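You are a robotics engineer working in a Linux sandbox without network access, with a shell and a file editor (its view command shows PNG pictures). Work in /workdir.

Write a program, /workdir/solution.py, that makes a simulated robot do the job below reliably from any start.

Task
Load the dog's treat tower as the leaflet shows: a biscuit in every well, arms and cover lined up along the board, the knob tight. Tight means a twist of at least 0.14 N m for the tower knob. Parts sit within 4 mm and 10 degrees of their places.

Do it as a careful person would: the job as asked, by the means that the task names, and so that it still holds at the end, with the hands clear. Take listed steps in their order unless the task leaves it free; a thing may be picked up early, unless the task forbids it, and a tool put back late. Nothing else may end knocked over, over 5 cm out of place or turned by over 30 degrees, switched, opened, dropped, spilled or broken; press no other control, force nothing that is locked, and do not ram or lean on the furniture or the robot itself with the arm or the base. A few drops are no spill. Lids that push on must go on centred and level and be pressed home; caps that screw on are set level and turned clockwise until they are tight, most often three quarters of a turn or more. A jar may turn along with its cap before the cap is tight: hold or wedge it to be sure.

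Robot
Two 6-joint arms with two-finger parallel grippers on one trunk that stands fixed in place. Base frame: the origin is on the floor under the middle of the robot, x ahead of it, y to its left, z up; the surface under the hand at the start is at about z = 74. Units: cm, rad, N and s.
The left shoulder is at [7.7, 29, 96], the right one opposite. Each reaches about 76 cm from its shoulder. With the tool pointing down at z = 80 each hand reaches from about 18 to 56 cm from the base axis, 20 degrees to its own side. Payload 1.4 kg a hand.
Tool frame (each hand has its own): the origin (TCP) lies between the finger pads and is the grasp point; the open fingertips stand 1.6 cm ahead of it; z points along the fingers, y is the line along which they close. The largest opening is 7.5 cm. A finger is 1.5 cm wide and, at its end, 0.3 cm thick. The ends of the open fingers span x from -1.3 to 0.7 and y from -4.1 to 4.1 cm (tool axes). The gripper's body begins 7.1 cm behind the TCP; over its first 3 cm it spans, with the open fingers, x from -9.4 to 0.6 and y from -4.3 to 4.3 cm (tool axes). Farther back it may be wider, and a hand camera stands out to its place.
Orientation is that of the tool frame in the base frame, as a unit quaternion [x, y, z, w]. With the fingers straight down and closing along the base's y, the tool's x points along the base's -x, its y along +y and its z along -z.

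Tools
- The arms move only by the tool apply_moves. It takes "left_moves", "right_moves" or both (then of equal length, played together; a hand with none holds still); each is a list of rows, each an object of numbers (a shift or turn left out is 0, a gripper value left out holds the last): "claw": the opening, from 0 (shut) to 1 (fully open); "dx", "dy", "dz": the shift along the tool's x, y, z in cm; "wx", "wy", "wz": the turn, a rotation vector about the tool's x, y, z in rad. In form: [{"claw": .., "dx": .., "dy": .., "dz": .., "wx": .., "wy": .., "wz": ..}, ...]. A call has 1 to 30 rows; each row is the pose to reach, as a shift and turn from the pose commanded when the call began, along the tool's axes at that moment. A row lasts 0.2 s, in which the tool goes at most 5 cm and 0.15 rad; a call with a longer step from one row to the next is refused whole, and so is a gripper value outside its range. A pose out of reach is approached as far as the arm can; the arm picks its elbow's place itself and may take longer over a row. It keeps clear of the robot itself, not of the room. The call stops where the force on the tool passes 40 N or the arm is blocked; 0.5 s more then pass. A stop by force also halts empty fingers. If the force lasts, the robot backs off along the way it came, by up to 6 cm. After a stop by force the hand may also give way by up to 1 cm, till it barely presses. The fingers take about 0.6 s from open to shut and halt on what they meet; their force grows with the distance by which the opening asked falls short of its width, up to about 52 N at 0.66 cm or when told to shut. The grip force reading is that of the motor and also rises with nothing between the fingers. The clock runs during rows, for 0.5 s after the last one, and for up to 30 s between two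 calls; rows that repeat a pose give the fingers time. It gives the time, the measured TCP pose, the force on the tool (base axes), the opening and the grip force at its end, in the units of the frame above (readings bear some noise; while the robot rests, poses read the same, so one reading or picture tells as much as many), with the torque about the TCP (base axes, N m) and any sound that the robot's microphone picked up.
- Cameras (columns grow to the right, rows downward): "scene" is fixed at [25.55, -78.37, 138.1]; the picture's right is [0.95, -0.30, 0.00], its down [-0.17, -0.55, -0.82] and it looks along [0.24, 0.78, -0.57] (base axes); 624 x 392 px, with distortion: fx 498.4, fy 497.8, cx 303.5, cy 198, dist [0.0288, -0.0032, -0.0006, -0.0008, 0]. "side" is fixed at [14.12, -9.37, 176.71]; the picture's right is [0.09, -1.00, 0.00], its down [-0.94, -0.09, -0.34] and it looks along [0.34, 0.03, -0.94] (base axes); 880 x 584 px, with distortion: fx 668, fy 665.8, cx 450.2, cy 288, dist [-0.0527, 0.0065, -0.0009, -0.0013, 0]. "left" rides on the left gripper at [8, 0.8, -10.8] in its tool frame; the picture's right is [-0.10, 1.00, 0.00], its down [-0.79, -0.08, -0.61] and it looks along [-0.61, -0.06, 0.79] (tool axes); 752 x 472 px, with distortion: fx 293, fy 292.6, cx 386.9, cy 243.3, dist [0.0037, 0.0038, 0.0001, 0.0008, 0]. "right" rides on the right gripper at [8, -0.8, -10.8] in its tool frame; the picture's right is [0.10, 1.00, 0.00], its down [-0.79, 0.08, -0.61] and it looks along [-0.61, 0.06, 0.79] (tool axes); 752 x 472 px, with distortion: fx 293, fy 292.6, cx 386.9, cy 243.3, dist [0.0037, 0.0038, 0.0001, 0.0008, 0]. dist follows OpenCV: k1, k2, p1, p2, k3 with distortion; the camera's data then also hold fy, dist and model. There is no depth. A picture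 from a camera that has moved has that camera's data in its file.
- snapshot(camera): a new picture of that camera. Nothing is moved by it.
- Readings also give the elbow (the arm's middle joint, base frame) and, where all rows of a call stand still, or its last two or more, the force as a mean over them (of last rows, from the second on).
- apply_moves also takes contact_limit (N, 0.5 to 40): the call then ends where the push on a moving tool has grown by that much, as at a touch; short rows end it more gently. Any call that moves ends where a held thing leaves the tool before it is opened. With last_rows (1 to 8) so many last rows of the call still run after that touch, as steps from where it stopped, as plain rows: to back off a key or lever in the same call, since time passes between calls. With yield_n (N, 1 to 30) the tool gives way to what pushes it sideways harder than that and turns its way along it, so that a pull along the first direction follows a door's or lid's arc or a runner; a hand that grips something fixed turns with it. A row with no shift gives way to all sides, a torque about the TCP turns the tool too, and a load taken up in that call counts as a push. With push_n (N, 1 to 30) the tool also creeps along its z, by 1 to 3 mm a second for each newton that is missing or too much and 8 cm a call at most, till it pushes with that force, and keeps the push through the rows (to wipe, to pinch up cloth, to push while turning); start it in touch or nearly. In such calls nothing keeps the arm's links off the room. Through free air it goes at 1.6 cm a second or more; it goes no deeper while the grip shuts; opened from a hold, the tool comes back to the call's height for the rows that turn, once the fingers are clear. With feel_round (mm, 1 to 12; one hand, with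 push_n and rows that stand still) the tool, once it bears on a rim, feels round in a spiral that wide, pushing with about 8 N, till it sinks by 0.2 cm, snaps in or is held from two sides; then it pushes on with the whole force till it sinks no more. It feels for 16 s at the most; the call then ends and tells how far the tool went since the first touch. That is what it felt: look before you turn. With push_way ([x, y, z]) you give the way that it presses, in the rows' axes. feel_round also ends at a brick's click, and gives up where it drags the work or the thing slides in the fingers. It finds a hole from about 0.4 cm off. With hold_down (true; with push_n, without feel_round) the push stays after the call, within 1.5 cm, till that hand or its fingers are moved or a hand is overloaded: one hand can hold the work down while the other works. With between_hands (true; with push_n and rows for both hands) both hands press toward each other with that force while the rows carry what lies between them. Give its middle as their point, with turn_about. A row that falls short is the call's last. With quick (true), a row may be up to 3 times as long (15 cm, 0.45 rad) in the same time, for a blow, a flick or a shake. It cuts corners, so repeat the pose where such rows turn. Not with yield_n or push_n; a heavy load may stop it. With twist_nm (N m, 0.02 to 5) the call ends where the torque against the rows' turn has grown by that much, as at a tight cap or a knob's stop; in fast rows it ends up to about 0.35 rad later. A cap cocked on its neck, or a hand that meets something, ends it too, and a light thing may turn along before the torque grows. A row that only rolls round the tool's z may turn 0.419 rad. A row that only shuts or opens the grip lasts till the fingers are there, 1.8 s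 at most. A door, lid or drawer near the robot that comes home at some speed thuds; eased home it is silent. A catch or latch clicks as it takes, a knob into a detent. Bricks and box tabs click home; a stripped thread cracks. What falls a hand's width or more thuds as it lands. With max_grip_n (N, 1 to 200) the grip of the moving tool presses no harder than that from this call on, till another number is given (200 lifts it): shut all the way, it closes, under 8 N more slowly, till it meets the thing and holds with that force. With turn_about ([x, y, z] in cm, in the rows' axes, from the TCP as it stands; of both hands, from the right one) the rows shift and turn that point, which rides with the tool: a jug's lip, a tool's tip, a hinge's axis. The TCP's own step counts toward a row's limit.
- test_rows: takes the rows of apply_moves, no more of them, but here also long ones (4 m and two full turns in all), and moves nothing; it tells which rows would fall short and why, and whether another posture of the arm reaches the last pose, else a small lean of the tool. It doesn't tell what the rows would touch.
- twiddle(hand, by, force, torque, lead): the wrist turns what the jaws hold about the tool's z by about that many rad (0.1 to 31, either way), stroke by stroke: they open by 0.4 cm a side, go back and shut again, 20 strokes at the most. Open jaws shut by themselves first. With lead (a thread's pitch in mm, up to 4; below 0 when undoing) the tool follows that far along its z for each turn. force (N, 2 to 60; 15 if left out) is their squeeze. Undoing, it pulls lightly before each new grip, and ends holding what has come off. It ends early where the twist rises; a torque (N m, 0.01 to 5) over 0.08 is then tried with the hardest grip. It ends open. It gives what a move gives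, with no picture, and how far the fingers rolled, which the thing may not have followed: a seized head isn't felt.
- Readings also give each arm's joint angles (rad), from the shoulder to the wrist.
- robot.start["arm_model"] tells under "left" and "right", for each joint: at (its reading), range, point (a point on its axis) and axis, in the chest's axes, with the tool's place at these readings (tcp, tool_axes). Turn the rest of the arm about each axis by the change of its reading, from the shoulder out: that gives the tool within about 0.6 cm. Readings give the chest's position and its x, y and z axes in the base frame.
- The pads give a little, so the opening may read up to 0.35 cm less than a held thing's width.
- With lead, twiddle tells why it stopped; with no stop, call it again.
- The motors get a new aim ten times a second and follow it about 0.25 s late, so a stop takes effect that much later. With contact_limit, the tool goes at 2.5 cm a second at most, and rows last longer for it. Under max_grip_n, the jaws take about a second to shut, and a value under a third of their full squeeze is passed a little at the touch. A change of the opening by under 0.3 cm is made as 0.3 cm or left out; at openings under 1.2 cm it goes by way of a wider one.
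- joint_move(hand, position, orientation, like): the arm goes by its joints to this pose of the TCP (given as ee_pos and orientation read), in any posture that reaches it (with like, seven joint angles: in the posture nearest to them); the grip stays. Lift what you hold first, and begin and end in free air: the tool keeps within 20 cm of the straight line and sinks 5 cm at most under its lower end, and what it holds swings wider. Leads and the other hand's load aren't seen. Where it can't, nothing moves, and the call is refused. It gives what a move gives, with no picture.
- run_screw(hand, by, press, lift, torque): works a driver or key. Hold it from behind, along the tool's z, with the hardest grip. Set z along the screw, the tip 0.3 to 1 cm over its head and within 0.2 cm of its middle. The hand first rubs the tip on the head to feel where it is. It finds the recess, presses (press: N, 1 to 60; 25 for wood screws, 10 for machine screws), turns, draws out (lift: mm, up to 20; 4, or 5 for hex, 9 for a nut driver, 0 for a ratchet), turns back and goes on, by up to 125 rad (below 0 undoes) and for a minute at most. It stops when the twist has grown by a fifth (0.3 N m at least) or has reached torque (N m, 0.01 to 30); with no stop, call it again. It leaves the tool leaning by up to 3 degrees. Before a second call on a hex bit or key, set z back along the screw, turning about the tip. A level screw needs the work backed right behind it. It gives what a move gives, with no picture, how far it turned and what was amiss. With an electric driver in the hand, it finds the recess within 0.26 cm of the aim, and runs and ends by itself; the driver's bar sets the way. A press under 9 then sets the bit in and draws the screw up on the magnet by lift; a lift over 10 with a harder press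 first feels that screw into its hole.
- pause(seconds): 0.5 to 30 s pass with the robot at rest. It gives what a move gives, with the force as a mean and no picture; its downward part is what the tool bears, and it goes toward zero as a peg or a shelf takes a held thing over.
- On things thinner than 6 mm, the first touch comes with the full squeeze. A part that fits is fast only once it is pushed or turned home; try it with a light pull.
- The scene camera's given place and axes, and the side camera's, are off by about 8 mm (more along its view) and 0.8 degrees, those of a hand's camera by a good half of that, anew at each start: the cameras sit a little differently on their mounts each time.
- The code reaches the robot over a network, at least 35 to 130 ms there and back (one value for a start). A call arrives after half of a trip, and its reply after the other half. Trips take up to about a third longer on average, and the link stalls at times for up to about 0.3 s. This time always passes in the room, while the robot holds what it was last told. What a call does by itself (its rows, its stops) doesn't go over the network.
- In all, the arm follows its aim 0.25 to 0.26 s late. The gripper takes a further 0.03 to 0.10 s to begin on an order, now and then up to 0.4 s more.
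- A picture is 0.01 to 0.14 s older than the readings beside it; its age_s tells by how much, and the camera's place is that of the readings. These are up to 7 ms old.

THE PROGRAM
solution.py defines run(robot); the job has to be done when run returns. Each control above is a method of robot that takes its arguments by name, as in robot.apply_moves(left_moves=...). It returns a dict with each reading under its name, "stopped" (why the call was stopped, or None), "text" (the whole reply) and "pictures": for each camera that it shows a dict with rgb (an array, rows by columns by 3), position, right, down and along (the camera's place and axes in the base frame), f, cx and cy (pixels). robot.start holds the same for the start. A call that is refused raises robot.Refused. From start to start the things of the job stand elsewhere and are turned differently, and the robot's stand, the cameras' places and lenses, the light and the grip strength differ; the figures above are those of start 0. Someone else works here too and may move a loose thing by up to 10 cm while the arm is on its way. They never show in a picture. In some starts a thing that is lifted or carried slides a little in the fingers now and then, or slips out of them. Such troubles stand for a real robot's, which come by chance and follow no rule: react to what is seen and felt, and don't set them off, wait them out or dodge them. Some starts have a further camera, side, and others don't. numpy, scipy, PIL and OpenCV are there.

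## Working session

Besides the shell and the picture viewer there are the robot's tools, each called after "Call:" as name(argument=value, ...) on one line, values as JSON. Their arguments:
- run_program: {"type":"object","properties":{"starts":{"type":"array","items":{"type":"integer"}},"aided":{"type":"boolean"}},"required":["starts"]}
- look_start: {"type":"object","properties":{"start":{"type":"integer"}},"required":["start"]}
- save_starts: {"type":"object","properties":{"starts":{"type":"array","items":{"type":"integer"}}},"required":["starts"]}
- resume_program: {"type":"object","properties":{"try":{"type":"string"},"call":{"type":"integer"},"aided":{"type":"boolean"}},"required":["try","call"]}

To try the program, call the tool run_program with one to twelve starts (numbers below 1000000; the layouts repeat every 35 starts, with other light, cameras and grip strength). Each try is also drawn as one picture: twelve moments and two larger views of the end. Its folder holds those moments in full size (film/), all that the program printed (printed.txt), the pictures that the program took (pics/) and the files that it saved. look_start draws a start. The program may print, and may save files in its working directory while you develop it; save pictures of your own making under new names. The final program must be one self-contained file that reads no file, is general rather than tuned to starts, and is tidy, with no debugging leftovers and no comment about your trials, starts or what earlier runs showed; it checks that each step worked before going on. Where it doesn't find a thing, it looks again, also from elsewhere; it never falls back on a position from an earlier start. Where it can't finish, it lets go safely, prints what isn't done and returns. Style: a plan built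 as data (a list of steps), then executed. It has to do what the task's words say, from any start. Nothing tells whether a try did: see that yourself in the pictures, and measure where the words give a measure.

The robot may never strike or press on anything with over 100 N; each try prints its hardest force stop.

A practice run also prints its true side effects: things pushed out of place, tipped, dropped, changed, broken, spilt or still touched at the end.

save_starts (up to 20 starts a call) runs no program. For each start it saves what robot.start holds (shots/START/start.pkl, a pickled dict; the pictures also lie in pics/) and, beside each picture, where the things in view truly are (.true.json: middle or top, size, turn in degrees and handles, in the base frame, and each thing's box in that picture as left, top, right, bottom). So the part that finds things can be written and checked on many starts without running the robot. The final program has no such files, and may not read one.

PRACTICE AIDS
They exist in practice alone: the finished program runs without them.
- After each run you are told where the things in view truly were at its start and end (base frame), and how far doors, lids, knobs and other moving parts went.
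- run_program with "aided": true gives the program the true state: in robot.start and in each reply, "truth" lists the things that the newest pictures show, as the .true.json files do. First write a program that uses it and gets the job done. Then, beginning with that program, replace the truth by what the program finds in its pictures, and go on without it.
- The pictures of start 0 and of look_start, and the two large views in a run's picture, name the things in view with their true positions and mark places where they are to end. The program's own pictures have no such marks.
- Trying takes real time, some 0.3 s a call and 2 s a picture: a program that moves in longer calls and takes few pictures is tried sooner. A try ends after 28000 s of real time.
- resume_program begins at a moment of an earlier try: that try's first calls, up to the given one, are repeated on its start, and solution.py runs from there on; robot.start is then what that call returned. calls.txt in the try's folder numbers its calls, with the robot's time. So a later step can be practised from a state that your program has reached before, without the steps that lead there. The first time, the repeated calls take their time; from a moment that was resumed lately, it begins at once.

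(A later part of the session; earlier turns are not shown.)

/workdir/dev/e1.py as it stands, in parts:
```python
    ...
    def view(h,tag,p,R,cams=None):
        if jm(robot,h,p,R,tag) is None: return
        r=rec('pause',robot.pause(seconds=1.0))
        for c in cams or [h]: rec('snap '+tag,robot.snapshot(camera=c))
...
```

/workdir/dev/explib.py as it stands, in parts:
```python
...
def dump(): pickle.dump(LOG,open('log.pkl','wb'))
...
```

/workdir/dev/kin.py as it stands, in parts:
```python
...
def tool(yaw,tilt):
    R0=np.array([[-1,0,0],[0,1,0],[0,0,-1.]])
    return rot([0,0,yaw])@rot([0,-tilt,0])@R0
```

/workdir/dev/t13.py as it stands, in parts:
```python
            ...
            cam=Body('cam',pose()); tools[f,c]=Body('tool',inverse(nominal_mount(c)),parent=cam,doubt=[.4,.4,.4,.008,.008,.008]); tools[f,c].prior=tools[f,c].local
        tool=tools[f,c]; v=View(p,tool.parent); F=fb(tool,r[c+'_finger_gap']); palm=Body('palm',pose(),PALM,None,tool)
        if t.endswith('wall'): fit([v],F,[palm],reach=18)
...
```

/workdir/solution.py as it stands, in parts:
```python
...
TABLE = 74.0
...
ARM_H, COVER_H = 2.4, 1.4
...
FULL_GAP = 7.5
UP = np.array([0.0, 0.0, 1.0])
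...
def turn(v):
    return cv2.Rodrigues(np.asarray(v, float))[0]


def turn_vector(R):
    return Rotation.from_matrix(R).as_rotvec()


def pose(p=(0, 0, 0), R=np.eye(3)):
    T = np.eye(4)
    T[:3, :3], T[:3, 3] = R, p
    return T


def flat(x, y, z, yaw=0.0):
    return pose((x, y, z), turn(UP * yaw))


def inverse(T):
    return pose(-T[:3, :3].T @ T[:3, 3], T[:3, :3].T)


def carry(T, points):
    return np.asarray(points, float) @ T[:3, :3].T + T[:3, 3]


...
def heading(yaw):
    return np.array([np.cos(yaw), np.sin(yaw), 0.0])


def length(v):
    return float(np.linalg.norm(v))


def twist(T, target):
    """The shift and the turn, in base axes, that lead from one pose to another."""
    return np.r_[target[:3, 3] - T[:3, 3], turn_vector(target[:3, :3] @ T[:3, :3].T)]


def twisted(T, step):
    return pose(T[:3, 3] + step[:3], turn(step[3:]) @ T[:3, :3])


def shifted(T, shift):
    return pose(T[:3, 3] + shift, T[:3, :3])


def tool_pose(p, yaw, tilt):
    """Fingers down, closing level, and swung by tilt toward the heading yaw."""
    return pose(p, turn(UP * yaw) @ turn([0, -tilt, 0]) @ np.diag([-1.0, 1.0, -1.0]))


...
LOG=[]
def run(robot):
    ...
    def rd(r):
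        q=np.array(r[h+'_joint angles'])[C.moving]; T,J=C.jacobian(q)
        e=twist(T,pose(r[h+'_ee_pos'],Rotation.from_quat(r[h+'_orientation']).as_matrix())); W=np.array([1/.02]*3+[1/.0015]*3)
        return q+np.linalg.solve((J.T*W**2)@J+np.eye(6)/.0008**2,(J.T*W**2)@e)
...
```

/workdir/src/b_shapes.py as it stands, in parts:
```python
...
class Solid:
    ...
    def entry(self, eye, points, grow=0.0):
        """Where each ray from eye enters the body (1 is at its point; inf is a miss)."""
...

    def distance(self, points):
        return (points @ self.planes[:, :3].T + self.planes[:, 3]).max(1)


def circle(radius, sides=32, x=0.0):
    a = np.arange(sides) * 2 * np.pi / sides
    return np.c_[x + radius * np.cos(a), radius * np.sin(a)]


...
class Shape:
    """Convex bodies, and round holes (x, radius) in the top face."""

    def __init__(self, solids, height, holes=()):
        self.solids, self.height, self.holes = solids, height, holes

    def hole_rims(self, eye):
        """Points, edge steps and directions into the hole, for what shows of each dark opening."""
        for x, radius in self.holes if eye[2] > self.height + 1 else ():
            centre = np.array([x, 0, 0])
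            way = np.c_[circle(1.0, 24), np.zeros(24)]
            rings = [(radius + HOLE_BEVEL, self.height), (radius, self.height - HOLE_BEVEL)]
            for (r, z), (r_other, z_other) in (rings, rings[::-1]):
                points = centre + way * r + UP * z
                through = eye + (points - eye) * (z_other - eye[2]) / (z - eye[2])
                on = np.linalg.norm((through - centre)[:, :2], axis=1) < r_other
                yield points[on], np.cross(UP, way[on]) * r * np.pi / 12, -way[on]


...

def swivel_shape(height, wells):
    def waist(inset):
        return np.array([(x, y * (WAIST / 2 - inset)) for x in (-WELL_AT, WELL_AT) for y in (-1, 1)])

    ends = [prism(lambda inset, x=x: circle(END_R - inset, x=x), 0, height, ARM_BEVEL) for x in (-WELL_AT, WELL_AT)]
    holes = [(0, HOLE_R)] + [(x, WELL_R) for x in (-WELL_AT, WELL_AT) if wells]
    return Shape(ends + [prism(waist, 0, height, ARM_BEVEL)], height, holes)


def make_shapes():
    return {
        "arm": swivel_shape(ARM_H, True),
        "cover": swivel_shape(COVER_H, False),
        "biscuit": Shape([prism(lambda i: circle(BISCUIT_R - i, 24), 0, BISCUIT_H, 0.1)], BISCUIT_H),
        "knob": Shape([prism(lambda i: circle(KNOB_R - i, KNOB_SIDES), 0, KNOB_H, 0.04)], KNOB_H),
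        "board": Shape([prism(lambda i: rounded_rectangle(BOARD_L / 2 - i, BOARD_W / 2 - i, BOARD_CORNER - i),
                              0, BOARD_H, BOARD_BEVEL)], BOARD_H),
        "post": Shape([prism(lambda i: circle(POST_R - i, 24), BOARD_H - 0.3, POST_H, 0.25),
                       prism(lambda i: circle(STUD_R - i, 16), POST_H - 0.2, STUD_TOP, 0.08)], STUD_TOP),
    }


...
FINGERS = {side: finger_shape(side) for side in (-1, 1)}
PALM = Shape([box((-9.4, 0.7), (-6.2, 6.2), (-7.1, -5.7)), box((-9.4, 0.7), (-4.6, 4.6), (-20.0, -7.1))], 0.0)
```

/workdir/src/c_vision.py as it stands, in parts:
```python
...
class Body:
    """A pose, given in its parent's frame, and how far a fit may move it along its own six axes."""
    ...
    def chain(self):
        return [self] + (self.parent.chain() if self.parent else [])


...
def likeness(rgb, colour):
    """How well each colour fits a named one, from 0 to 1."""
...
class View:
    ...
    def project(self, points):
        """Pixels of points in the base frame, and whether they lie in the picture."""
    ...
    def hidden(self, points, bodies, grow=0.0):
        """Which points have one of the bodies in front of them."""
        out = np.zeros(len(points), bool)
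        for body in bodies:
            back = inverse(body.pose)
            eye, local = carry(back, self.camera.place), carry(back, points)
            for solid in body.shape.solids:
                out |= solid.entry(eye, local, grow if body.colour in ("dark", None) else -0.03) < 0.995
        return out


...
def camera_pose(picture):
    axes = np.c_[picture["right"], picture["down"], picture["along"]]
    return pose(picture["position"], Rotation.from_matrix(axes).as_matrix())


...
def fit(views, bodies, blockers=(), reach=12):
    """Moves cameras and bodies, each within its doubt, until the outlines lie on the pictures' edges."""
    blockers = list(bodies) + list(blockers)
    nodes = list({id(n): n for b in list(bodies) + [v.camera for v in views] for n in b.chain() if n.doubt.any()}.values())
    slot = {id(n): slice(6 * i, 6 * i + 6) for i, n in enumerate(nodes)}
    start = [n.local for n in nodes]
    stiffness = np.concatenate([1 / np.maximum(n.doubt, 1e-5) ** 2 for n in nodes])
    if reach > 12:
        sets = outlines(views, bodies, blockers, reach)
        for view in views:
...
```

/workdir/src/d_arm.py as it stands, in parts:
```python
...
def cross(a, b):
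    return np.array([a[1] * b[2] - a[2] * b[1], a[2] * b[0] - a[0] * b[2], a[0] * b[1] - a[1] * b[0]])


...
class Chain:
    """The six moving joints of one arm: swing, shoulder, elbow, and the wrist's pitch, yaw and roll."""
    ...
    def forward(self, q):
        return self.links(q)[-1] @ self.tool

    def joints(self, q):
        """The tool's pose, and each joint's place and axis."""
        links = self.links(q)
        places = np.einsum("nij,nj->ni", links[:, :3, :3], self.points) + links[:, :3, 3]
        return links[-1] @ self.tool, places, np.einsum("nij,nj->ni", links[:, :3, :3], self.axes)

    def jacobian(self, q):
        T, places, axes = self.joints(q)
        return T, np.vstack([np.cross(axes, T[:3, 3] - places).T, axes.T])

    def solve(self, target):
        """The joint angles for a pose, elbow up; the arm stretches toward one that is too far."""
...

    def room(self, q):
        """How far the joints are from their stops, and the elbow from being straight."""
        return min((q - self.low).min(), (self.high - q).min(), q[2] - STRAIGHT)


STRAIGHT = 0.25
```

```bash
cd /workdir; python - <<'E'
s=open('src/d_arm.py').read()
s=s.replace('''    def room(self, q):
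        """How far the joints are from their stops, and the elbow from being straight."""
        return min((q - self.low).min(), (self.high - q).min(), q[2] - STRAIGHT)


STRAIGHT = 0.25

''','''    def room(self, q):
        """How far the joints are from their stops, and the elbow from being straight."""
        return min((q - self.low).min(), (self.high - q).min(), (q[2] - STRAIGHT) / 2)


STRAIGHT = 0.34

''')
open('src/d_arm.py','w').write(s)
E
cat > src/e_hand.py <<'E'
# ---------------------------------------------------------------- motion
# For each joint: stiffness (N cm/rad), half the band in which friction holds it, how far it sags,
# half its backlash, and the scatter of a small step (rad).
STIFFNESS = np.array([8000, 8000, 8000, 1000, 1000, 1000.0])
FRICTION = np.array([0.007, 0.027, 0.015, 0.017, 0.014, 0.014])
SAG = np.array([0, 0.006, 0.003, 0.0015, 0.001, 0])
BACKLASH = np.array([0.0033, 0, 0, 0, 0.0025, 0.0015])
SCATTER = np.array([0.0012, 0.004, 0.005, 0.003, 0.0015, 0.0015])


class Trouble(Exception):
    """A step didn't go as planned."""


def between(a, b, shift=4.0, angle=0.12):
    """Poses on the straight way from a to b, no more than so far apart."""
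    step = twist(a, b)
    n = max(1, int(np.ceil(max(length(step[:3]) / shift, length(step[3:]) / angle))))
    return [twisted(a, step * (i + 1) / n) for i in range(n)]


def eased(a, b, shift=4.0, angle=0.12):
    """The same way, slowing down toward its end."""
    step = twist(a, b)
    n = int(np.ceil(1.5 * max(length(step[:3]) / shift, length(step[3:]) / angle))) + 2
    t = (np.arange(n) + 1) / n
    return [twisted(a, step * k) for k in t * t * (3 - 2 * t)]


class Hand:
    """One arm: where its tool truly is, and moves that allow for its soft, sticking joints."""

    def __init__(self, robot, side):
        self.robot, self.side, self.sign = robot, side, 1 if side == "left" else -1
        self.chain = Chain(robot.start, side)
        self.base = self.chain.points[0] * (1, 1, 0)
        self.offset = np.zeros(6)
        self.fix = np.zeros(6)
        self.lead = {1: FRICTION - SAG, -1: -FRICTION - SAG}
        self.links = self.chain.rest
        self.aim = self.held = None
        self.tool = Body("tool", pose())
        mount = inverse(self.reading(robot.start)) @ camera_pose(robot.start["pictures"][side])
        self.camera = Body("camera", mount, parent=self.tool)
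        self.fingers = [Body("finger", pose(), FINGERS[s], "dark", self.tool) for s in (-1, 1)]
        self.parts = self.fingers + [Body("palm", pose(), PALM, None, self.tool)]
        self.read(robot.start)

    def reading(self, reply):
        return pose(reply[self.side + "_ee_pos"], Rotation.from_quat(reply[self.side + "_orientation"]).as_matrix())

    def read(self, reply):
        """Takes over the readings; the tool's place refines the coarse joint angles."""
        q = np.array(reply[self.side + "_joint angles"])[self.chain.moving]
        T, J = self.chain.jacobian(q)
        weighed = J.T * np.repeat([1 / 0.02, 1 / 0.0015], 3) ** 2
        self.motors = q + np.linalg.solve(weighed @ J + np.eye(6) / 0.0008 ** 2, weighed @ twist(T, self.reading(reply)))
        self.links = np.clip(self.links, self.motors - BACKLASH, self.motors + BACKLASH)
        self.gap = reply[self.side + "_finger_gap"]
        for finger, s in zip(self.fingers, (-1, 1)):
            finger.local = pose((0, s * self.gap / 2, 0))
        self.tool.local = twisted(self.modelled(), self.fix)

    def modelled(self):
        return self.chain.forward(self.links + self.offset)

    def angles(self, T):
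        return self.chain.solve(twisted(T, -self.fix)) - self.offset

    def room(self, T):
        return self.chain.room(self.angles(T))

    def outward(self, p):
        return np.arctan2(p[1] - self.base[1], p[0] - self.base[0])

    def bend(self, q, force=(0, 0, 0)):
        """How far the aim must lead the joints to bear what is held, and to push with a force."""
        T, J = self.chain.jacobian(q)
        wrench = np.r_[force, 0, 0, 0.0]
        if self.held:
            lift = UP * self.held.shape.weight
            wrench += np.r_[lift, cross(T[:3, :3] @ self.held.local[:3, 3], lift)]
        return J.T @ wrench / STIFFNESS

    def centred(self, q):
        """The aim at which friction holds the motors at q most surely."""
        return q + (self.lead[1] + self.lead[-1]) / 2 + self.bend(q)

    def synchronise(self):
        """Makes the commanded pose known by commanding the present one."""
        aim = self.chain.forward(self.centred(self.motors))
        reply = self.robot.joint_move(hand=self.side, position=aim[:3, 3].tolist(),
                                      orientation=Rotation.from_matrix(aim[:3, :3]).as_quat().tolist())
        self.aim = aim
        self.read(reply)

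    def send(self, aims, gaps=None, **options):
        """Commands joint angles, a row each, and with them the openings."""
        if self.aim is None:
            self.synchronise()
        rows, last = [], self.aim
        for i, q in enumerate(aims):
            T = self.chain.forward(np.clip(q, self.chain.low, self.chain.high))
            rows += [(step, gaps[i] if gaps else None) for step in between(last, T, 4.8, 0.14)]
            last = T
        for first in range(0, len(rows), 30):
            moves = []
            for T, gap in rows[first:first + 30]:
                step = inverse(self.aim) @ T
                numbers = np.r_[step[:3, 3], turn_vector(step[:3, :3])].tolist()
                moves.append(dict(zip(("dx", "dy", "dz", "wx", "wy", "wz"), numbers)))
                if gap is not None:
                    moves[-1]["claw"] = float(np.clip(gap / FULL_GAP, 0, 1))
            reply = self.robot.apply_moves(**{self.side + "_moves": moves}, **options)
            self.aim = None if reply["stopped"] else T
            self.read(reply)
            if reply["stopped"]:
                raise Trouble(f"the {self.side} hand was stopped: {reply['stopped']}")

    def aims(self, path, force=(0, 0, 0)):
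        """Aims that lead each joint along a path by its friction and its backlash."""
        trail, slack, out = self.links, self.motors - self.links, []
        for q in path:
            trail = np.clip(trail, q - 0.002, q + 0.002)
            way = np.where(np.abs(q - trail) > 0.001, np.sign(q - trail), 0)
            slack = np.where(way, way * BACKLASH, slack)
            lead = (self.lead[1] * (1 + way) + self.lead[-1] * (1 - way)) / 2
            out.append(q + slack + lead + self.bend(q, force))
        return out, way, q + slack

    def run(self, path, gap=None, free=True):
        """Follows a path of joint angles; in free air, learns each joint's lead from where it stops."""
        before = self.motors
        aims, way, motors = self.aims(path)
        aims += [aims[-1], self.centred(motors)]
        self.links = path[-1]
        self.send(aims, gap is not None and [gap] * len(aims))
        if free:
            short = np.clip(motors - self.motors, -0.012, 0.012)
            rate = np.where(np.abs(motors - before) > 0.015, 0.4, 0.15)
            for s in (1, -1):
                self.lead[s] = self.lead[s] + short * rate * np.where(way == s, 1, 0.3 * np.abs(way))

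    def follow(self, poses, gap=None, free=True):
        path = [self.angles(T) for T in poses]
        if min(self.chain.room(q) for q in path) < min(-0.04, self.chain.room(self.links) - 0.02):
            raise Trouble(f"the {self.side} hand doesn't reach that far")
        self.run(path, gap, free)

    def move(self, target, gap=None, free=True, pace=4.0):
        self.follow(eased(self.tool.pose, target, pace), gap, free)

    def settle(self, target, across=0.1, height=0.2, angle=0.025, body=None, tries=6):
        """Small steps, by the joints that make them best, till the tool or what it holds is at a pose."""
        body = body or self.tool
        allowed = np.array([across, across, height, angle, angle, 1.5 * angle])
        for attempt in range(tries + 1):
            miss = twist(body.pose, target) / allowed
            if max(length(miss[:2]), abs(miss[2]), length(miss[3:5]), abs(miss[5])) < 1:
                return True
            if attempt < tries:
                T, J = self.chain.jacobian(self.links + self.offset)
                J[:3] += np.cross(J[3:].T, body.place - self.tool.place).T
                self.run([self.links + surest_step(J / allowed[:, None], miss)] * 2)
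        return False

    def grip(self, gap, force=None):
        options = {"max_grip_n": force} if force else {}
        self.send([self.centred(self.motors)] * 5, [gap] * 5, **options)


def surest_step(J, miss):
    """The joint steps that leave the least miss, counting the scatter of each joint that is moved."""
    best, least = None, np.inf
    for choice in range(1, 64):
        moved = (choice >> np.arange(6)) & 1 > 0
        step = np.zeros(6)
        step[moved] = np.linalg.solve(J[:, moved].T @ J[:, moved] + 100 * np.eye(moved.sum()), J[:, moved].T @ miss)
        left = length(miss - J @ step) ** 2 + ((J * SCATTER)[:, moved] ** 2).sum()
        if left < least and np.abs(step[moved]).min() > 0.0012:
            best, least = step, left
    return np.zeros(6) if best is None else best


E
cat > dev/e4.py <<'E'
import pickle
def run(robot):
    np.set_printoptions(precision=2,suppress=True,linewidth=170)
    rng=np.random.default_rng(0); LOG=[]
    L,R=Hand(robot,'left'),Hand(robot,'right')
    L.move(tool_pose((30,35,100),0,0.2))
    send=R.send; n=[0]
    def counted(*a,**k): n[0]+=1; send(*a,**k); LOG.append(('call',R.tool.pose,R.motors,a[0][-2]))
    R.send=counted
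    for i in range(24):
        d=rng.uniform(40,64); a=rng.uniform(-.2,.5); p=R.base+heading(a)*d+UP*rng.uniform(91,93)
        tilt=next(t for t in np.arange(.35,1.2,.05) if R.room(tool_pose(p+UP*4,a,t))>0.1)
        T=tool_pose(p,a+rng.uniform(-.2,.2),tilt)
        R.move(shifted(T,UP*4)); e0=twist(R.tool.pose,shifted(T,UP*4))
        R.move(T,pace=1.5); e1=twist(R.tool.pose,T); n[0]=0
        ok=R.settle(T); e2=twist(R.tool.pose,T); LOG.append(('end',T,n[0],ok))
        print(int(d),e0[:3],e1[:3],np.degrees(e1[3:]).round(1),n[0],ok,e2[:3],np.degrees(e2[3:]).round(1))
    print(R.lead[1]*1e3,R.lead[-1]*1e3)
    pickle.dump(LOG,open('log.pkl','wb'))
E
sed -i 's/    def __init__(self, solids, height, holes=()):\n        self.solids/X/' src/b_shapes.py
cat src/[a-e]_*.py dev/e4.py > solution.py
```

```text
(no output)
```

Call:
run_program(starts=[0], aided=true)

```text
start 0: the program ran to its end; ended at 174 s after 77 calls; force stops 0; side effects: none; picture: runs/010_start0/film.png
truly, at the start (base frame, cm): treat tower board middle [62.0, -0.9, 80.4], turned -79.0 degrees; blue swivel arm middle [57.8, -21.2, 75.2], turned -3.0 degrees; dog biscuit middle [32.5, 5.8, 74.7], turned -61.0 degrees; dog biscuit middle [43.8, 10.2, 74.7], turned 168.0 degrees; yellow swivel arm middle [62.5, 29.1, 75.2], turned 2.0 degrees; dog biscuit middle [32.8, -4.4, 74.7], turned 62.0 degrees; dog biscuit middle [45.0, 3.1, 74.7], turned 107.0 degrees; green swivel arm middle [68.6, -33.4, 75.2], turned 166.0 degrees; dog biscuit middle [41.6, -15.1, 74.7], turned 24.0 degrees; dog biscuit middle [40.5, -6.5, 74.7], turned 153.0 degrees; white swivel cover middle [60.9, 20.9, 74.7], turned 1.0 degrees; tower knob middle [31.0, -13.3, 75.2], turned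 -70.0 degrees
truly, at the end (base frame, cm): treat tower board middle [62.0, -0.9, 80.4], turned -79.0 degrees; blue swivel arm middle [57.8, -21.2, 75.2], turned -3.0 degrees; dog biscuit middle [32.5, 5.8, 74.7], turned -61.0 degrees; dog biscuit middle [43.8, 10.2, 74.7], turned 168.0 degrees; yellow swivel arm middle [62.5, 29.1, 75.2], turned 2.0 degrees; dog biscuit middle [32.8, -4.4, 74.7], turned 62.0 degrees; dog biscuit middle [45.0, 3.1, 74.7], turned 107.0 degrees; green swivel arm middle [68.6, -33.4, 75.2], turned 166.0 degrees; dog biscuit middle [41.6, -15.1, 74.7], turned 24.0 degrees; dog biscuit middle [40.5, -6.5, 74.7], turned 153.0 degrees; white swivel cover middle [60.9, 20.9, 74.7], turned 1.0 degrees; tower knob middle [31.0, -13.3, 75.2], turned -70.0 degrees; scrap tray middle [53.0, -52.2, 75.1], turned -90.0 degrees; treat tower leaflet middle [84.5, 0.9, 87.3], turned -89.0 degrees
34] [0.04 0.01 0.44] [ 0.1 -0.4 -0.1] 1 True [ 0.03  0.   -0.14] [ 0.   0.2 -0. ]
59 [ 0.02 -0.01 -0.35] [0.12 0.07 0.27] [ 0.3 -0.3 -0.1] 3 True [ 0.01 -0.07  0.1 ] [ 0.1  0.1 -0.3]
53 [-0.07 -0.07 -0.23] [ 0.13 -0.13  0.34] [ 0.1 -0.2 -0.1] 1 True [-0.07 -0.06  0.11] [0.3 0.3 0.3]
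60 [-0.01  0.02 -0.18] [-0.   -0.    0.19] [-0.  -0.2  0. ] 0 True [-0.   -0.    0.19] [-0.  -0.2  0. ]
60 [-0.03 -0.03 -0.14] [-0.01 -0.09  0.11] [ 0.2 -0.3 -0.3] 0 True [-0.01 -0.09  0.11] [ 0.2 -0.3 -0.3]
40 [-0.22  0.   -0.55] [-0.05  0.01  0.07] [-0.  -0.1  0. ] 0 True [-0.05  0.01  0.07] [-0.  -0.1  0. ]
54 [-0.14 -0.01 -0.36] [-0.06  0.01  0.17] [ 0.1 -0.1 -0.1] 0 True [-0.06  0.01  0.17] [ 0.1 -0.1 -0.1]
56 [ 0.07 -0.04 -0.11] [0.06 0.02 0.14] [ 0.  -0.1 -0. ] 0 True [0.06 0.02 0.14] [ 0.  -0.1 -0. ]
43 [-0.02 -0.01 -0.35] [-0.09 -0.07  0.25] [ 0.1 -0.3  0. ] 1 True [0.08 0.02 0.16] [ 0.3 -0.6 -0.5]
51 [-0.03 -0.04 -0.24] [-0.03 -0.11  0.02] [ 0.1 -0.1 -0.1] 2 True [-0.03 -0.08  0.03] [ 0.6  0.1 -0. ]
53 [0.08 0.01 0.06] [ 0.01 -0.    0.18] [-0.  -0.3 -0. ] 0 True [ 0.01 -0.    0.18] [-0.  -0.3 -0. ]
49 [0.1  0.06 0.21] [ 0.09 -0.06 -0.07] [-0.1  0.2 -0. ] 2 True [ 0.05  0.01 -0.09] [0.4 0.5 0.1]
42 [ 0.14  0.12 -0.59] [ 0.07 -0.1   0.2 ] [-0.1 -0.2  0.2] 1 True [-0.04  0.05  0.03] [0.4 0.3 0.4]
61 [-0.07  0.09 -0.17] [ 0.15 -0.02  0.38] [-0.1 -0.4 -0. ] 6 False [ 0.05 -0.01  0.29] [ 0.  0. -0.]
50 [-0.08 -0.06 -0.64] [ 0.09 -0.04  0.01] [ 0.1 -0.   0.1] 0 True [ 0.09 -0.04  0.01] [ 0.1 -0.   0.1]
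49 [-0.23  0.01 -0.09] [-0.01  0.   -0.13] [0.  0.3 0. ] 0 True [-0.01  0.   -0.13] [0.  0.3 0. ]
47 [-0.13 -0.12 -0.17] [ 0.03  0.01 -0.04] [ 0. -0.  0.] 0 True [ 0.03  0.01 -0.04] [ 0. -0.  0.]
48 [ 0.01  0.03 -0.06] [-0.13  0.02 -0.06] [-0. -0.  0.] 1 True [-0.04  0.   -0.02] [-0.  -0.2  0. ]
50 [ 0.01 -0.02 -0.11] [ 0.16 -0.07  0.22] [ 0.2 -0.4 -0.1] 4 True [ 0.02 -0.04 -0.1 ] [ 0.2  0.6 -0.2]
54 [-0.04 -0.    0.04] [0.11 0.06 0.13] [ 0.2 -0.4  0. ] 4 True [0.04 0.02 0.02] [ 0.1 -0.2  0. ]
58 [ 0.02  0.09 -0.06] [ 0.04  0.01 -0.07] [ 0.  0. -0.] 0 True [ 0.04  0.01 -0.07] [ 0.  0. -0.]
49 [-0.06  0.01 -0.45] [ 0.04 -0.08 -0.  ] [-0.2 -0.2 -0.1] 0 True [ 0.04 -0.08 -0.  ] [-0.2 -0.2 -0.1]
42 [ 0.21  0.08 -0.33] [-0.07 -0.02  0.12] [ 0.  -0.1  0. ] 0 True [-0.07 -0.02  0.12] [ 0.  -0.1  0. ]
40 [-0.01 -0.03 -0.08] [-0.04 -0.05  0.1 ] [ 0.1 -0.2 -0.1] 0 True [-0.04 -0.05  0.1 ] [ 0.1 -0.2 -0.1]
[ 7.58 27.74 17.4  18.   15.46 16.8 ] [ -8.88 -33.42 -15.42 -22.26 -15.7  -16.6 ]
```

```bash
cd /workdir; cat runs/010*/printed.txt | head -12
```

```text
55 [-0.04 -0.11 -0.34] [0.04 0.01 0.44] [ 0.1 -0.4 -0.1] 1 True [ 0.03  0.   -0.14] [ 0.   0.2 -0. ]
59 [ 0.02 -0.01 -0.35] [0.12 0.07 0.27] [ 0.3 -0.3 -0.1] 3 True [ 0.01 -0.07  0.1 ] [ 0.1  0.1 -0.3]
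53 [-0.07 -0.07 -0.23] [ 0.13 -0.13  0.34] [ 0.1 -0.2 -0.1] 1 True [-0.07 -0.06  0.11] [0.3 0.3 0.3]
60 [-0.01  0.02 -0.18] [-0.   -0.    0.19] [-0.  -0.2  0. ] 0 True [-0.   -0.    0.19] [-0.  -0.2  0. ]
60 [-0.03 -0.03 -0.14] [-0.01 -0.09  0.11] [ 0.2 -0.3 -0.3] 0 True [-0.01 -0.09  0.11] [ 0.2 -0.3 -0.3]
40 [-0.22  0.   -0.55] [-0.05  0.01  0.07] [-0.  -0.1  0. ] 0 True [-0.05  0.01  0.07] [-0.  -0.1  0. ]
54 [-0.14 -0.01 -0.36] [-0.06  0.01  0.17] [ 0.1 -0.1 -0.1] 0 True [-0.06  0.01  0.17] [ 0.1 -0.1 -0.1]
56 [ 0.07 -0.04 -0.11] [0.06 0.02 0.14] [ 0.  -0.1 -0. ] 0 True [0.06 0.02 0.14] [ 0.  -0.1 -0. ]
43 [-0.02 -0.01 -0.35] [-0.09 -0.07  0.25] [ 0.1 -0.3  0. ] 1 True [0.08 0.02 0.16] [ 0.3 -0.6 -0.5]
51 [-0.03 -0.04 -0.24] [-0.03 -0.11  0.02] [ 0.1 -0.1 -0.1] 2 True [-0.03 -0.08  0.03] [ 0.6  0.1 -0. ]
53 [0.08 0.01 0.06] [ 0.01 -0.    0.18] [-0.  -0.3 -0. ] 0 True [ 0.01 -0.    0.18] [-0.  -0.3 -0. ]
49 [0.1  0.06 0.21] [ 0.09 -0.06 -0.07] [-0.1  0.2 -0. ] 2 True [ 0.05  0.01 -0.09] [0.4 0.5 0.1]
```

```bash
cd /workdir; python - <<'E'
s=open('src/b_shapes.py').read()
s=s.replace('''    """Convex bodies, and round holes (x, radius) in the top face."""

    def __init__(self, solids, height, holes=()):
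        self.solids, self.height, self.holes = solids, height, holes
''','''    """Convex bodies, round holes (x, radius) in the top face, and the weight (N)."""

    def __init__(self, solids, height, holes=(), weight=0.0):
        self.solids, self.height, self.holes, self.weight = solids, height, holes, weight
''')
s=s.replace("def swivel_shape(height, wells):","def swivel_shape(height, wells, weight):").replace("ARM_BEVEL)], height, holes)","ARM_BEVEL)], height, holes, weight)")
s=s.replace("swivel_shape(ARM_H, True)","swivel_shape(ARM_H, True, 0.8)").replace("swivel_shape(COVER_H, False)","swivel_shape(COVER_H, False, 0.6)")
s=s.replace('''    def distance(self, points):
        return (points @ self.planes[:, :3].T + self.planes[:, 3]).max(1)


''','\n')
s+='''
def gripper_points(gap, sign):
    """Points on the underside of a gripper: those of its fingertips, and all others."""
    edges = np.vstack([solid.points[::2] for solid in FINGERS[1].solids]) + (0, gap / 2, 0)
    fingers = np.vstack([edges, edges * (1, -1, 1)])
    palm = [(x, y, -5.7) for x in np.linspace(-9.4, 0.7, 11) for y in np.linspace(-6, 6, 13)]
    flank = [(0.7, y, z) for y in np.linspace(-4.3, 4.3, 9) for z in np.linspace(-10, -6, 5)]
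    wrist = [(x, y, z) for x, y in circle(3.2, 12, -4.4) for z in np.linspace(-20, -11, 7)]
    stalk = [(x, 0.7 * sign, -11.6) for x in np.linspace(-1, 7, 9)]
    cube = np.array([(x, y, z) for x in (-1, 0, 1) for y in (-1, 0, 1) for z in (-1, 0, 1)]) * 1.15
    camera = cube @ turn([0, 0.658, 0]) + (8.67, 0.7 * sign, -11.67)
    return fingers, np.vstack([palm, flank, wrist, stalk, camera])


'''
open('src/b_shapes.py','w').write(s)
s=open('src/c_vision.py').read()
s=s.replace('''            for solid in body.shape.solids:
                out |= solid.entry(eye, local, grow if body.colour in ("dark", None) else -0.03) < 0.995
        return out
''','''            behind = np.zeros(len(points), bool)
            for solid in body.shape.solids:
                behind |= solid.entry(eye, local, grow if body.colour in ("dark", None) else -0.03) < 0.995
            out |= behind & ~body.shape.open_to(eye, local)
        return out

    def covered(self, bodies, grow):
        """A mask of the pixels that show one of the bodies."""
        mask = np.zeros(self.rgb.shape[:2], np.uint8)
        for body in bodies:
            for solid in body.shape.solids:
                points = carry(body.pose, solid.points)
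                points = points[carry(inverse(self.camera.pose), points)[:, 2] > 1]
                if len(points) > 2:
                    cv2.fillConvexPoly(mask, cv2.convexHull(self.project(points)[0].astype(np.int32)), 1)
        return cv2.dilate(mask, np.ones((2 * grow + 1,) * 2, np.uint8))
''')
s+='''# The table as a grid of cells, for searches and for heights.
CELL, CORNER, CELLS = 0.4, np.array([10.0, -68.0]), (210, 340)
GRID = np.c_[np.indices(CELLS).reshape(2, -1).T * CELL + CORNER, np.zeros(CELLS[0] * CELLS[1])]


def footprint(shape, yaw, grow):
    """The cells, around a middle one, that a shape stands on."""
    half = int((max(np.abs(solid.corners[:, :2]).max() for solid in shape.solids) * 1.2 + 2) / CELL)
    mask = np.zeros((2 * half + 1,) * 2, np.uint8)
    for solid in shape.solids:
        corners = carry(flat(0, 0, 0, yaw), solid.corners)[:, 1::-1] / CELL + half
        cv2.fillConvexPoly(mask, cv2.convexHull((corners * 16).astype(np.int32)), 1, shift=4)
    change = cv2.dilate if grow > 0 else cv2.erode
    return change(mask, disc(abs(grow))).astype(np.float32)


def disc(cells):
    return cv2.getStructuringElement(cv2.MORPH_ELLIPSE, (2 * cells + 1,) * 2)


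def sightings(view, body, blockers, count, floor=TABLE):
    """The likeliest poses, with their scores, at which a thing of this shape and colour lies in a view."""
    like = likeness(view.rgb, body.colour)
    shown = 1 - view.covered(blockers, 3)
    filled, valid = np.ones(len(GRID), np.float32), np.ones(len(GRID), np.float32)
    for z in (0.25, body.shape.height - 0.15):
        pixels, inside = view.project(GRID + UP * (floor + z))
        at = tuple(np.where(inside[:, None], pixels + 0.5, 0).astype(int).T[::-1])
        valid *= inside * shown[at]
        value = like[at]
        if body.colour == "white" and valid.any():
            light = view.rgb.max(2)[at]
            value = value * np.clip((light / np.median(light[valid > 0]) - 1.12) / 0.2, 0, 1)
        filled = np.minimum(filled, value)
    filled, valid = (filled * valid).reshape(CELLS).astype(np.float32), valid.reshape(CELLS)
    yaws = np.radians(np.arange(0, 180, 6)) if body.shape.long else [0.0]
    scores = []
    for yaw in yaws:
        inner = footprint(body.shape, yaw, -1)
        ring = footprint(body.shape, yaw, 4) - footprint(body.shape, yaw, 1)
        scores.append(cv2.filter2D(filled + 0.25 * (1 - valid), -1, inner / inner.sum())
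                      - 1.5 * cv2.filter2D(filled, -1, ring / ring.sum()))
    best, which = np.max(scores, 0), np.argmax(scores, 0).ravel()
    peaks = np.flatnonzero((best >= cv2.dilate(best, disc(6))) & (best > 0.35))
    peaks = peaks[np.argsort(-best.ravel()[peaks])[:count]]
    return [(flat(*GRID[i, :2], floor, yaws[which[i]]), float(best.ravel()[i])) for i in peaks]


'''
open('src/c_vision.py','w').write(s)
s=open('src/b_shapes.py').read()
s=s.replace('''holes, weight

    def hole_rims''','''holes, weight
        self.long = max(np.abs(solid.corners[:, 0]).max() for solid in solids) > 5

    def open_to(self, eye, points):
        """Which points are seen through a hole in the top face."""
        out = np.zeros(len(points), bool)
        for x, radius in self.holes if eye[2] > self.height + 1 else ():
            through = eye + (points - eye) * (self.height - eye[2]) / np.minimum(points[:, 2:] - eye[2], -0.1)
            out |= ((np.hypot(through[:, 0] - x, through[:, 1]) < radius - 0.05)
                    & (np.hypot(points[:, 0] - x, points[:, 1]) < radius))
        return out

    def hole_rims''')
open('src/b_shapes.py','w').write(s)
E
cat > dev/e5.py <<'E'
import pickle
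def run(robot):
    D=np.radians; LOG=[]
    H=[Hand(robot,'left'),Hand(robot,'right')]
    for h in H: h.move(tool_pose((32,36*h.sign,100),0,D(10)))
    for h in H:
        s=h.sign
        for x,y,z,yaw,tilt,gap in ((32,36,100,0,10,7.5),(31,16,100,-15,0,7.5),(45,10,99,-25,12,7.5),(52,17,94,-30,40,3.0),(53,24,97,0,55,7.5),(49,34,99,0,18,7.5)):
            h.move(tool_pose((x,y*s,z),D(yaw*s),D(tilt)),gap)
            r=robot.snapshot(camera=h.side); LOG.append((h.side,h.links,h.gap,r['pictures'][h.side],r.get('truth')))
        h.move(tool_pose((32,36*h.sign,100),0,D(10)))
    pickle.dump(({k:v for k,v in robot.start.items()},LOG),open('log.pkl','wb'))
E
cat src/[a-e]_*.py dev/e5.py > solution.py
```

```text
(no output)
```

Call:
run_program(starts=[3,6,19,23,27,31,7,14], aided=true)

```text
start 3: the program ran to its end; ended at 48 s after 30 calls; force stops 0; side effects: none; picture: runs/011_start3/film.png
truly, at the start (base frame, cm): treat tower board middle [58.5, -4.3, 80.4], turned -100.0 degrees; blue swivel arm middle [58.3, -25.0, 75.2], turned 2.0 degrees; dog biscuit middle [76.2, 22.8, 74.7], turned -18.0 degrees; dog biscuit middle [41.1, 5.9, 74.7], turned 98.0 degrees; yellow swivel arm middle [36.4, 19.2, 75.2], turned 115.0 degrees; dog biscuit middle [42.7, -26.5, 74.7], turned -14.0 degrees; dog biscuit middle [38.5, -2.4, 74.7], turned -179.0 degrees; green swivel arm middle [63.8, -40.3, 75.2], turned 13.0 degrees; dog biscuit middle [26.2, -19.0, 74.7], turned -179.0 degrees; dog biscuit middle [38.7, -11.6, 74.7], turned -149.0 degrees; white swivel cover middle [59.8, 17.9, 74.7], turned 2.0 degrees; tower knob middle [41.4, -19.9, 75.2], turned -97.0 degrees
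truly, at the end (base frame, cm): treat tower board middle [58.5, -4.3, 80.4], turned -100.0 degrees; blue swivel arm middle [58.3, -25.0, 75.2], turned 2.0 degrees; dog biscuit middle [76.2, 22.8, 74.7], turned -18.0 degrees; dog biscuit middle [41.1, 5.9, 74.7], turned 98.0 degrees; yellow swivel arm middle [36.4, 19.2, 75.2], turned 115.0 degrees; dog biscuit middle [42.7, -26.5, 74.7], turned -14.0 degrees; dog biscuit middle [38.5, -2.4, 74.7], turned -179.0 degrees; green swivel arm middle [63.8, -40.3, 75.2], turned 13.0 degrees; dog biscuit middle [26.2, -19.0, 74.7], turned -179.0 degrees; dog biscuit middle [38.7, -11.6, 74.7], turned -149.0 degrees; white swivel cover middle [59.8, 17.9, 74.7], turned 2.0 degrees; tower knob middle [41.4, -19.9, 75.2], turned -97.0 degrees; scrap tray middle [48.0, -57.2, 75.1], turned -90.0 degrees

start 6: the program ran to its end; ended at 49 s after 30 calls; force stops 0; side effects: none; picture: runs/011_start6/film.png
truly, at the start (base frame, cm): treat tower board middle [61.2, 8.8, 80.4], turned 91.0 degrees; blue swivel arm middle [64.2, -11.5, 75.2], turned -5.0 degrees; dog biscuit middle [32.8, 9.7, 74.7], turned -15.0 degrees; dog biscuit middle [45.9, -4.4, 74.7], turned 167.0 degrees; yellow swivel arm middle [59.2, 40.9, 75.2], turned -35.0 degrees; dog biscuit middle [44.8, 19.6, 74.7], turned 157.0 degrees; dog biscuit middle [44.7, 1.9, 74.7], turned -58.0 degrees; green swivel arm middle [66.4, -27.0, 75.2], turned 76.0 degrees; dog biscuit middle [45.1, 12.2, 74.7], turned 28.0 degrees; dog biscuit middle [40.7, -9.8, 74.7], turned 75.0 degrees; white swivel cover middle [37.6, 29.2, 74.7], turned 90.0 degrees; tower knob middle [51.7, -21.8, 75.2], turned -107.0 degrees; scrap tray middle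 [53.0, -42.2, 75.1], turned -90.0 degrees
truly, at the end (base frame, cm): treat tower board middle [65.8, 12.3, 80.4], turned 91.0 degrees; blue swivel arm middle [64.2, -11.5, 75.2], turned -5.0 degrees; dog biscuit middle [32.8, 9.7, 74.7], turned -15.0 degrees; dog biscuit middle [45.9, -4.4, 74.7], turned 167.0 degrees; yellow swivel arm middle [59.2, 40.9, 75.2], turned -35.0 degrees; dog biscuit middle [44.8, 19.6, 74.7], turned 157.0 degrees; dog biscuit middle [44.7, 1.9, 74.7], turned -58.0 degrees; green swivel arm middle [66.4, -27.0, 75.2], turned 76.0 degrees; dog biscuit middle [45.1, 12.2, 74.7], turned 28.0 degrees; dog biscuit middle [40.7, -9.8, 74.7], turned 75.0 degrees; white swivel cover middle [37.6, 29.2, 74.7], turned 90.0 degrees; tower knob middle [51.7, -21.8, 75.2], turned -107.0 degrees; scrap tray middle [53.0, -42.2, 75.1], turned -90.0 degrees; thumb nut middle [53.5, -60.0, 86.0], turned -90.0 degrees; stove fan head middle [51.7, -60.0, 83.0], turned -90.0 degrees; new module middle [53.5, -60.0, 80.5], turned -90.0 degrees

start 19: the program ran to its end; ended at 48 s after 30 calls; force stops 0; side effects: none; picture: runs/011_start19/film.png
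truly, at the start (base frame, cm): treat tower board middle [56.5, -1.2, 80.4], turned -77.0 degrees; blue swivel arm middle [54.5, -23.1, 75.2], turned 0.0 degrees; dog biscuit middle [36.9, -3.2, 74.7], turned -89.0 degrees; dog biscuit middle [53.1, 21.5, 74.7], turned -166.0 degrees; yellow swivel arm middle [40.5, 36.2, 75.2], turned 52.0 degrees; dog biscuit middle [39.3, -9.5, 74.7], turned 145.0 degrees; dog biscuit middle [23.5, 9.6, 74.7], turned -17.0 degrees; green swivel arm middle [53.7, -35.9, 75.2], turned 27.0 degrees; dog biscuit middle [33.4, 13.5, 74.7], turned -27.0 degrees; dog biscuit middle [32.5, -14.9, 74.7], turned -120.0 degrees; white swivel cover middle [62.5, 28.9, 74.7], turned 87.0 degrees; tower knob middle [26.0, -11.7, 75.2], turned -106.0 degrees
truly, at the end (base frame, cm): treat tower board middle [56.5, -1.2, 80.4], turned -77.0 degrees; blue swivel arm middle [54.5, -23.1, 75.2], turned 0.0 degrees; dog biscuit middle [36.9, -3.2, 74.7], turned -89.0 degrees; dog biscuit middle [53.1, 21.5, 74.7], turned -166.0 degrees; yellow swivel arm middle [40.5, 36.2, 75.2], turned 52.0 degrees; dog biscuit middle [39.3, -9.5, 74.7], turned 145.0 degrees; dog biscuit middle [23.5, 9.6, 74.7], turned -17.0 degrees; green swivel arm middle [53.7, -35.9, 75.2], turned 27.0 degrees; dog biscuit middle [33.4, 13.5, 74.7], turned -27.0 degrees; dog biscuit middle [32.5, -14.9, 74.7], turned -120.0 degrees; white swivel cover middle [62.5, 28.9, 74.7], turned 87.0 degrees; tower knob middle [26.0, -11.7, 75.2], turned -106.0 degrees; scrap tray middle [48.0, -52.2, 75.1], turned -90.0 degrees; thumb nut middle [48.5, -70.0, 86.0], turned -90.0 degrees; stove fan head middle [46.7, -70.0, 83.0], turned -90.0 degrees; new module middle [48.5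, -70.0, 80.5], turned -90.0 degrees

start 23: the program ran to its end; ended at 48 s after 30 calls; force stops 0; side effects: none; picture: runs/011_start23/film.png
truly, at the start (base frame, cm): treat tower board middle [67.0, -16.0, 80.4], turned 89.0 degrees; blue swivel arm middle [65.0, -37.0, 75.2], turned 3.0 degrees; dog biscuit middle [49.2, -26.8, 74.7], turned -116.0 degrees; dog biscuit middle [33.3, -25.9, 74.7], turned 139.0 degrees; yellow swivel arm middle [58.4, 22.3, 75.2], turned -19.0 degrees; dog biscuit middle [51.3, -14.9, 74.7], turned 98.0 degrees; dog biscuit middle [42.7, 9.1, 74.7], turned -132.0 degrees; green swivel arm middle [73.0, -51.6, 75.2], turned 151.0 degrees; dog biscuit middle [46.9, -50.4, 74.7], turned -179.0 degrees; dog biscuit middle [31.9, 6.0, 74.7], turned -135.0 degrees; white swivel cover middle [60.6, 7.0, 74.7], turned -26.0 degrees; tower knob middle [39.2, -11.4, 75.2], turned 31.0 degrees
truly, at the end (base frame, cm): treat tower board middle [67.0, -16.0, 80.4], turned 89.0 degrees; blue swivel arm middle [65.0, -37.0, 75.2], turned 3.0 degrees; dog biscuit middle [49.2, -26.8, 74.7], turned -116.0 degrees; dog biscuit middle [33.3, -25.9, 74.7], turned 139.0 degrees; yellow swivel arm middle [58.4, 22.3, 75.2], turned -19.0 degrees; dog biscuit middle [51.3, -14.9, 74.7], turned 98.0 degrees; dog biscuit middle [42.7, 9.1, 74.7], turned -132.0 degrees; green swivel arm middle [73.0, -51.6, 75.2], turned 151.0 degrees; dog biscuit middle [46.9, -50.4, 74.7], turned -179.0 degrees; dog biscuit middle [31.9, 6.0, 74.7], turned -135.0 degrees; white swivel cover middle [60.6, 7.0, 74.7], turned -26.0 degrees; tower knob middle [39.2, -11.4, 75.2], turned 31.0 degrees

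start 27: the program ran to its end; ended at 46 s after 30 calls; force stops 0; side effects: none; picture: runs/011_start27/film.png
truly, at the start (base frame, cm): treat tower board middle [58.9, -8.9, 80.4], turned -82.0 degrees; blue swivel arm middle [39.6, -30.8, 75.2], turned 7.0 degrees; dog biscuit middle [45.1, 2.3, 74.7], turned 168.0 degrees; dog biscuit middle [44.0, -11.2, 74.7], turned 58.0 degrees; yellow swivel arm middle [55.7, 24.9, 75.2], turned 4.0 degrees; dog biscuit middle [59.7, 34.5, 74.7], turned -125.0 degrees; dog biscuit middle [44.0, 9.6, 74.7], turned 104.0 degrees; green swivel arm middle [72.1, -44.6, 75.2], turned 77.0 degrees; dog biscuit middle [37.0, 5.0, 74.7], turned 56.0 degrees; dog biscuit middle [39.8, -3.5, 74.7], turned 24.0 degrees; white swivel cover middle [57.5, 13.7, 74.7], turned 13.0 degrees; tower knob middle [41.9, -18.0, 75.2], turned -169.0 degrees
truly, at the end (base frame, cm): treat tower board middle [58.9, -8.9, 80.4], turned -82.0 degrees; blue swivel arm middle [39.6, -30.8, 75.2], turned 7.0 degrees; dog biscuit middle [45.1, 2.3, 74.7], turned 168.0 degrees; dog biscuit middle [44.0, -11.2, 74.7], turned 58.0 degrees; yellow swivel arm middle [55.7, 24.9, 75.2], turned 4.0 degrees; dog biscuit middle [59.7, 34.5, 74.7], turned -125.0 degrees; dog biscuit middle [44.0, 9.6, 74.7], turned 104.0 degrees; green swivel arm middle [72.1, -44.6, 75.2], turned 77.0 degrees; dog biscuit middle [37.0, 5.0, 74.7], turned 56.0 degrees; dog biscuit middle [39.8, -3.5, 74.7], turned 24.0 degrees; white swivel cover middle [57.5, 13.7, 74.7], turned 13.0 degrees; tower knob middle [41.9, -18.0, 75.2], turned -169.0 degrees; scrap tray middle [48.0, -57.2, 75.1], turned -90.0 degrees; thumb nut middle [48.5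, -75.0, 86.0], turned -90.0 degrees

start 31: the program ran to its end; ended at 48 s after 30 calls; force stops 0; side effects: none; picture: runs/011_start31/film.png
truly, at the start (base frame, cm): treat tower board middle [55.8, 3.7, 80.4], turned -111.0 degrees; blue swivel arm middle [37.3, -21.7, 75.2], turned -173.0 degrees; dog biscuit middle [50.0, 25.0, 74.7], turned 4.0 degrees; dog biscuit middle [36.7, 16.1, 74.7], turned 101.0 degrees; yellow swivel arm middle [72.6, 38.2, 75.2], turned 130.0 degrees; dog biscuit middle [29.8, -2.5, 74.7], turned -158.0 degrees; dog biscuit middle [33.5, 30.2, 74.7], turned -158.0 degrees; green swivel arm middle [44.0, -32.7, 75.2], turned 173.0 degrees; dog biscuit middle [43.9, 25.3, 74.7], turned 155.0 degrees; dog biscuit middle [55.6, -19.0, 74.7], turned 99.0 degrees; white swivel cover middle [49.8, 41.2, 74.7], turned 75.0 degrees; tower knob middle [36.4, -4.7, 75.2], turned -62.0 degrees
truly, at the end (base frame, cm): treat tower board middle [55.8, 3.7, 80.4], turned -111.0 degrees; blue swivel arm middle [37.3, -21.7, 75.2], turned -173.0 degrees; dog biscuit middle [50.0, 25.0, 74.7], turned 4.0 degrees; dog biscuit middle [36.7, 16.1, 74.7], turned 101.0 degrees; yellow swivel arm middle [72.6, 38.2, 75.2], turned 130.0 degrees; dog biscuit middle [29.8, -2.5, 74.7], turned -158.0 degrees; dog biscuit middle [33.5, 30.2, 74.7], turned -158.0 degrees; green swivel arm middle [44.0, -32.7, 75.2], turned 173.0 degrees; dog biscuit middle [43.9, 25.3, 74.7], turned 155.0 degrees; dog biscuit middle [55.6, -19.0, 74.7], turned 99.0 degrees; white swivel cover middle [49.8, 41.2, 74.7], turned 75.0 degrees; tower knob middle [36.4, -4.7, 75.2], turned -62.0 degrees; scrap tray middle [48.0, -47.2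, 75.1], turned -90.0 degrees; thumb nut middle [48.5, -65.0, 86.0], turned -90.0 degrees; stove fan head middle [46.7, -65.0, 83.0], turned -90.0 degrees; new module middle [48.5, -65.0, 80.5], turned -90.0 degrees

start 7: the program ran to its end; ended at 46 s after 30 calls; force stops 0; side effects: none; picture: runs/011_start7/film.png
truly, at the start (base frame, cm): treat tower board middle [63.4, 0.8, 80.4], turned -81.0 degrees; blue swivel arm middle [33.2, -23.4, 75.2], turned -77.0 degrees; dog biscuit middle [43.8, 26.6, 74.7], turned 46.0 degrees; dog biscuit middle [35.9, -8.1, 74.7], turned -55.0 degrees; yellow swivel arm middle [65.3, 40.7, 75.2], turned -50.0 degrees; dog biscuit middle [46.8, -6.2, 74.7], turned -110.0 degrees; dog biscuit middle [44.5, -24.5, 74.7], turned -170.0 degrees; green swivel arm middle [62.9, -28.3, 75.2], turned -170.0 degrees; dog biscuit middle [57.3, -18.7, 74.7], turned 85.0 degrees; dog biscuit middle [44.5, 6.2, 74.7], turned 104.0 degrees; white swivel cover middle [61.1, 22.5, 74.7], turned 169.0 degrees; tower knob middle [47.5, -18.2, 75.2], turned -151.0 degrees; scrap tray middle [53.0, -52.2, 75.1], turned -90.0 degrees; thumb nut middle [53.5, -70.0, 86.0], turned -90.0 degrees; stove fan head middle [51.7, -70.0, 83.0], turned -90.0 degrees; new module middle [53.5, -70.0, 80.5], turned -90.0 degrees
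truly, at the end (base frame, cm): treat tower board middle [63.4, 0.8, 80.4], turned -81.0 degrees; blue swivel arm middle [33.2, -23.4, 75.2], turned -77.0 degrees; dog biscuit middle [43.8, 26.6, 74.7], turned 46.0 degrees; dog biscuit middle [35.9, -8.1, 74.7], turned -55.0 degrees; yellow swivel arm middle [65.3, 40.7, 75.2], turned -50.0 degrees; dog biscuit middle [46.8, -6.2, 74.7], turned -110.0 degrees; dog biscuit middle [44.5, -24.5, 74.7], turned -170.0 degrees; green swivel arm middle [62.9, -28.3, 75.2], turned -170.0 degrees; dog biscuit middle [57.3, -18.7, 74.7], turned 85.0 degrees; dog biscuit middle [44.5, 6.2, 74.7], turned 104.0 degrees; white swivel cover middle [61.1, 22.5, 74.7], turned 169.0 degrees; tower knob middle [47.5, -18.2, 75.2], turned -151.0 degrees; scrap tray middle [53.0, -52.2, 75.1], turned -90.0 degrees; thumb nut middle [53.5, -70.0, 86.0], turned -90.0 degrees; stove fan head middle [51.7, -70.0, 83.0], turned -90.0 degrees

start 14: the program ran to its end; ended at 44 s after 30 calls; force stops 0; side effects: none; picture: runs/011_start14/film.png
truly, at the start (base frame, cm): treat tower board middle [57.6, -6.9, 80.4], turned -95.0 degrees; blue swivel arm middle [53.5, -27.1, 75.2], turned -5.0 degrees; dog biscuit middle [41.6, -18.1, 74.7], turned 157.0 degrees; dog biscuit middle [30.6, 4.6, 74.7], turned -106.0 degrees; yellow swivel arm middle [39.0, 17.8, 75.2], turned 18.0 degrees; dog biscuit middle [57.2, 17.9, 74.7], turned -43.0 degrees; dog biscuit middle [39.8, -9.6, 74.7], turned 1.0 degrees; green swivel arm middle [60.1, -38.2, 75.2], turned 2.0 degrees; dog biscuit middle [29.7, -12.2, 74.7], turned -168.0 degrees; dog biscuit middle [35.0, -20.4, 74.7], turned -46.0 degrees; white swivel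 cover middle [59.0, 37.3, 74.7], turned 149.0 degrees; tower knob middle [39.2, 5.2, 75.2], turned 169.0 degrees
truly, at the end (base frame, cm): treat tower board middle [57.6, -6.9, 80.4], turned -95.0 degrees; blue swivel arm middle [53.5, -27.1, 75.2], turned -5.0 degrees; dog biscuit middle [41.6, -18.1, 74.7], turned 157.0 degrees; dog biscuit middle [30.6, 4.6, 74.7], turned -106.0 degrees; yellow swivel arm middle [39.0, 17.8, 75.2], turned 18.0 degrees; dog biscuit middle [57.2, 17.9, 74.7], turned -43.0 degrees; dog biscuit middle [39.8, -9.6, 74.7], turned 1.0 degrees; green swivel arm middle [60.1, -38.2, 75.2], turned 2.0 degrees; dog biscuit middle [29.7, -12.2, 74.7], turned -168.0 degrees; dog biscuit middle [35.0, -20.4, 74.7], turned -46.0 degrees; white swivel cover middle [59.0, 37.3, 74.7], turned 149.0 degrees; tower knob middle [39.2, 5.2, 75.2], turned 169.0 degrees; scrap tray middle [48.0, -57.2, 75.1], turned -90.0 degrees; thumb nut middle [48.5, -75.0, 86.0], turned -90.0 degrees
```

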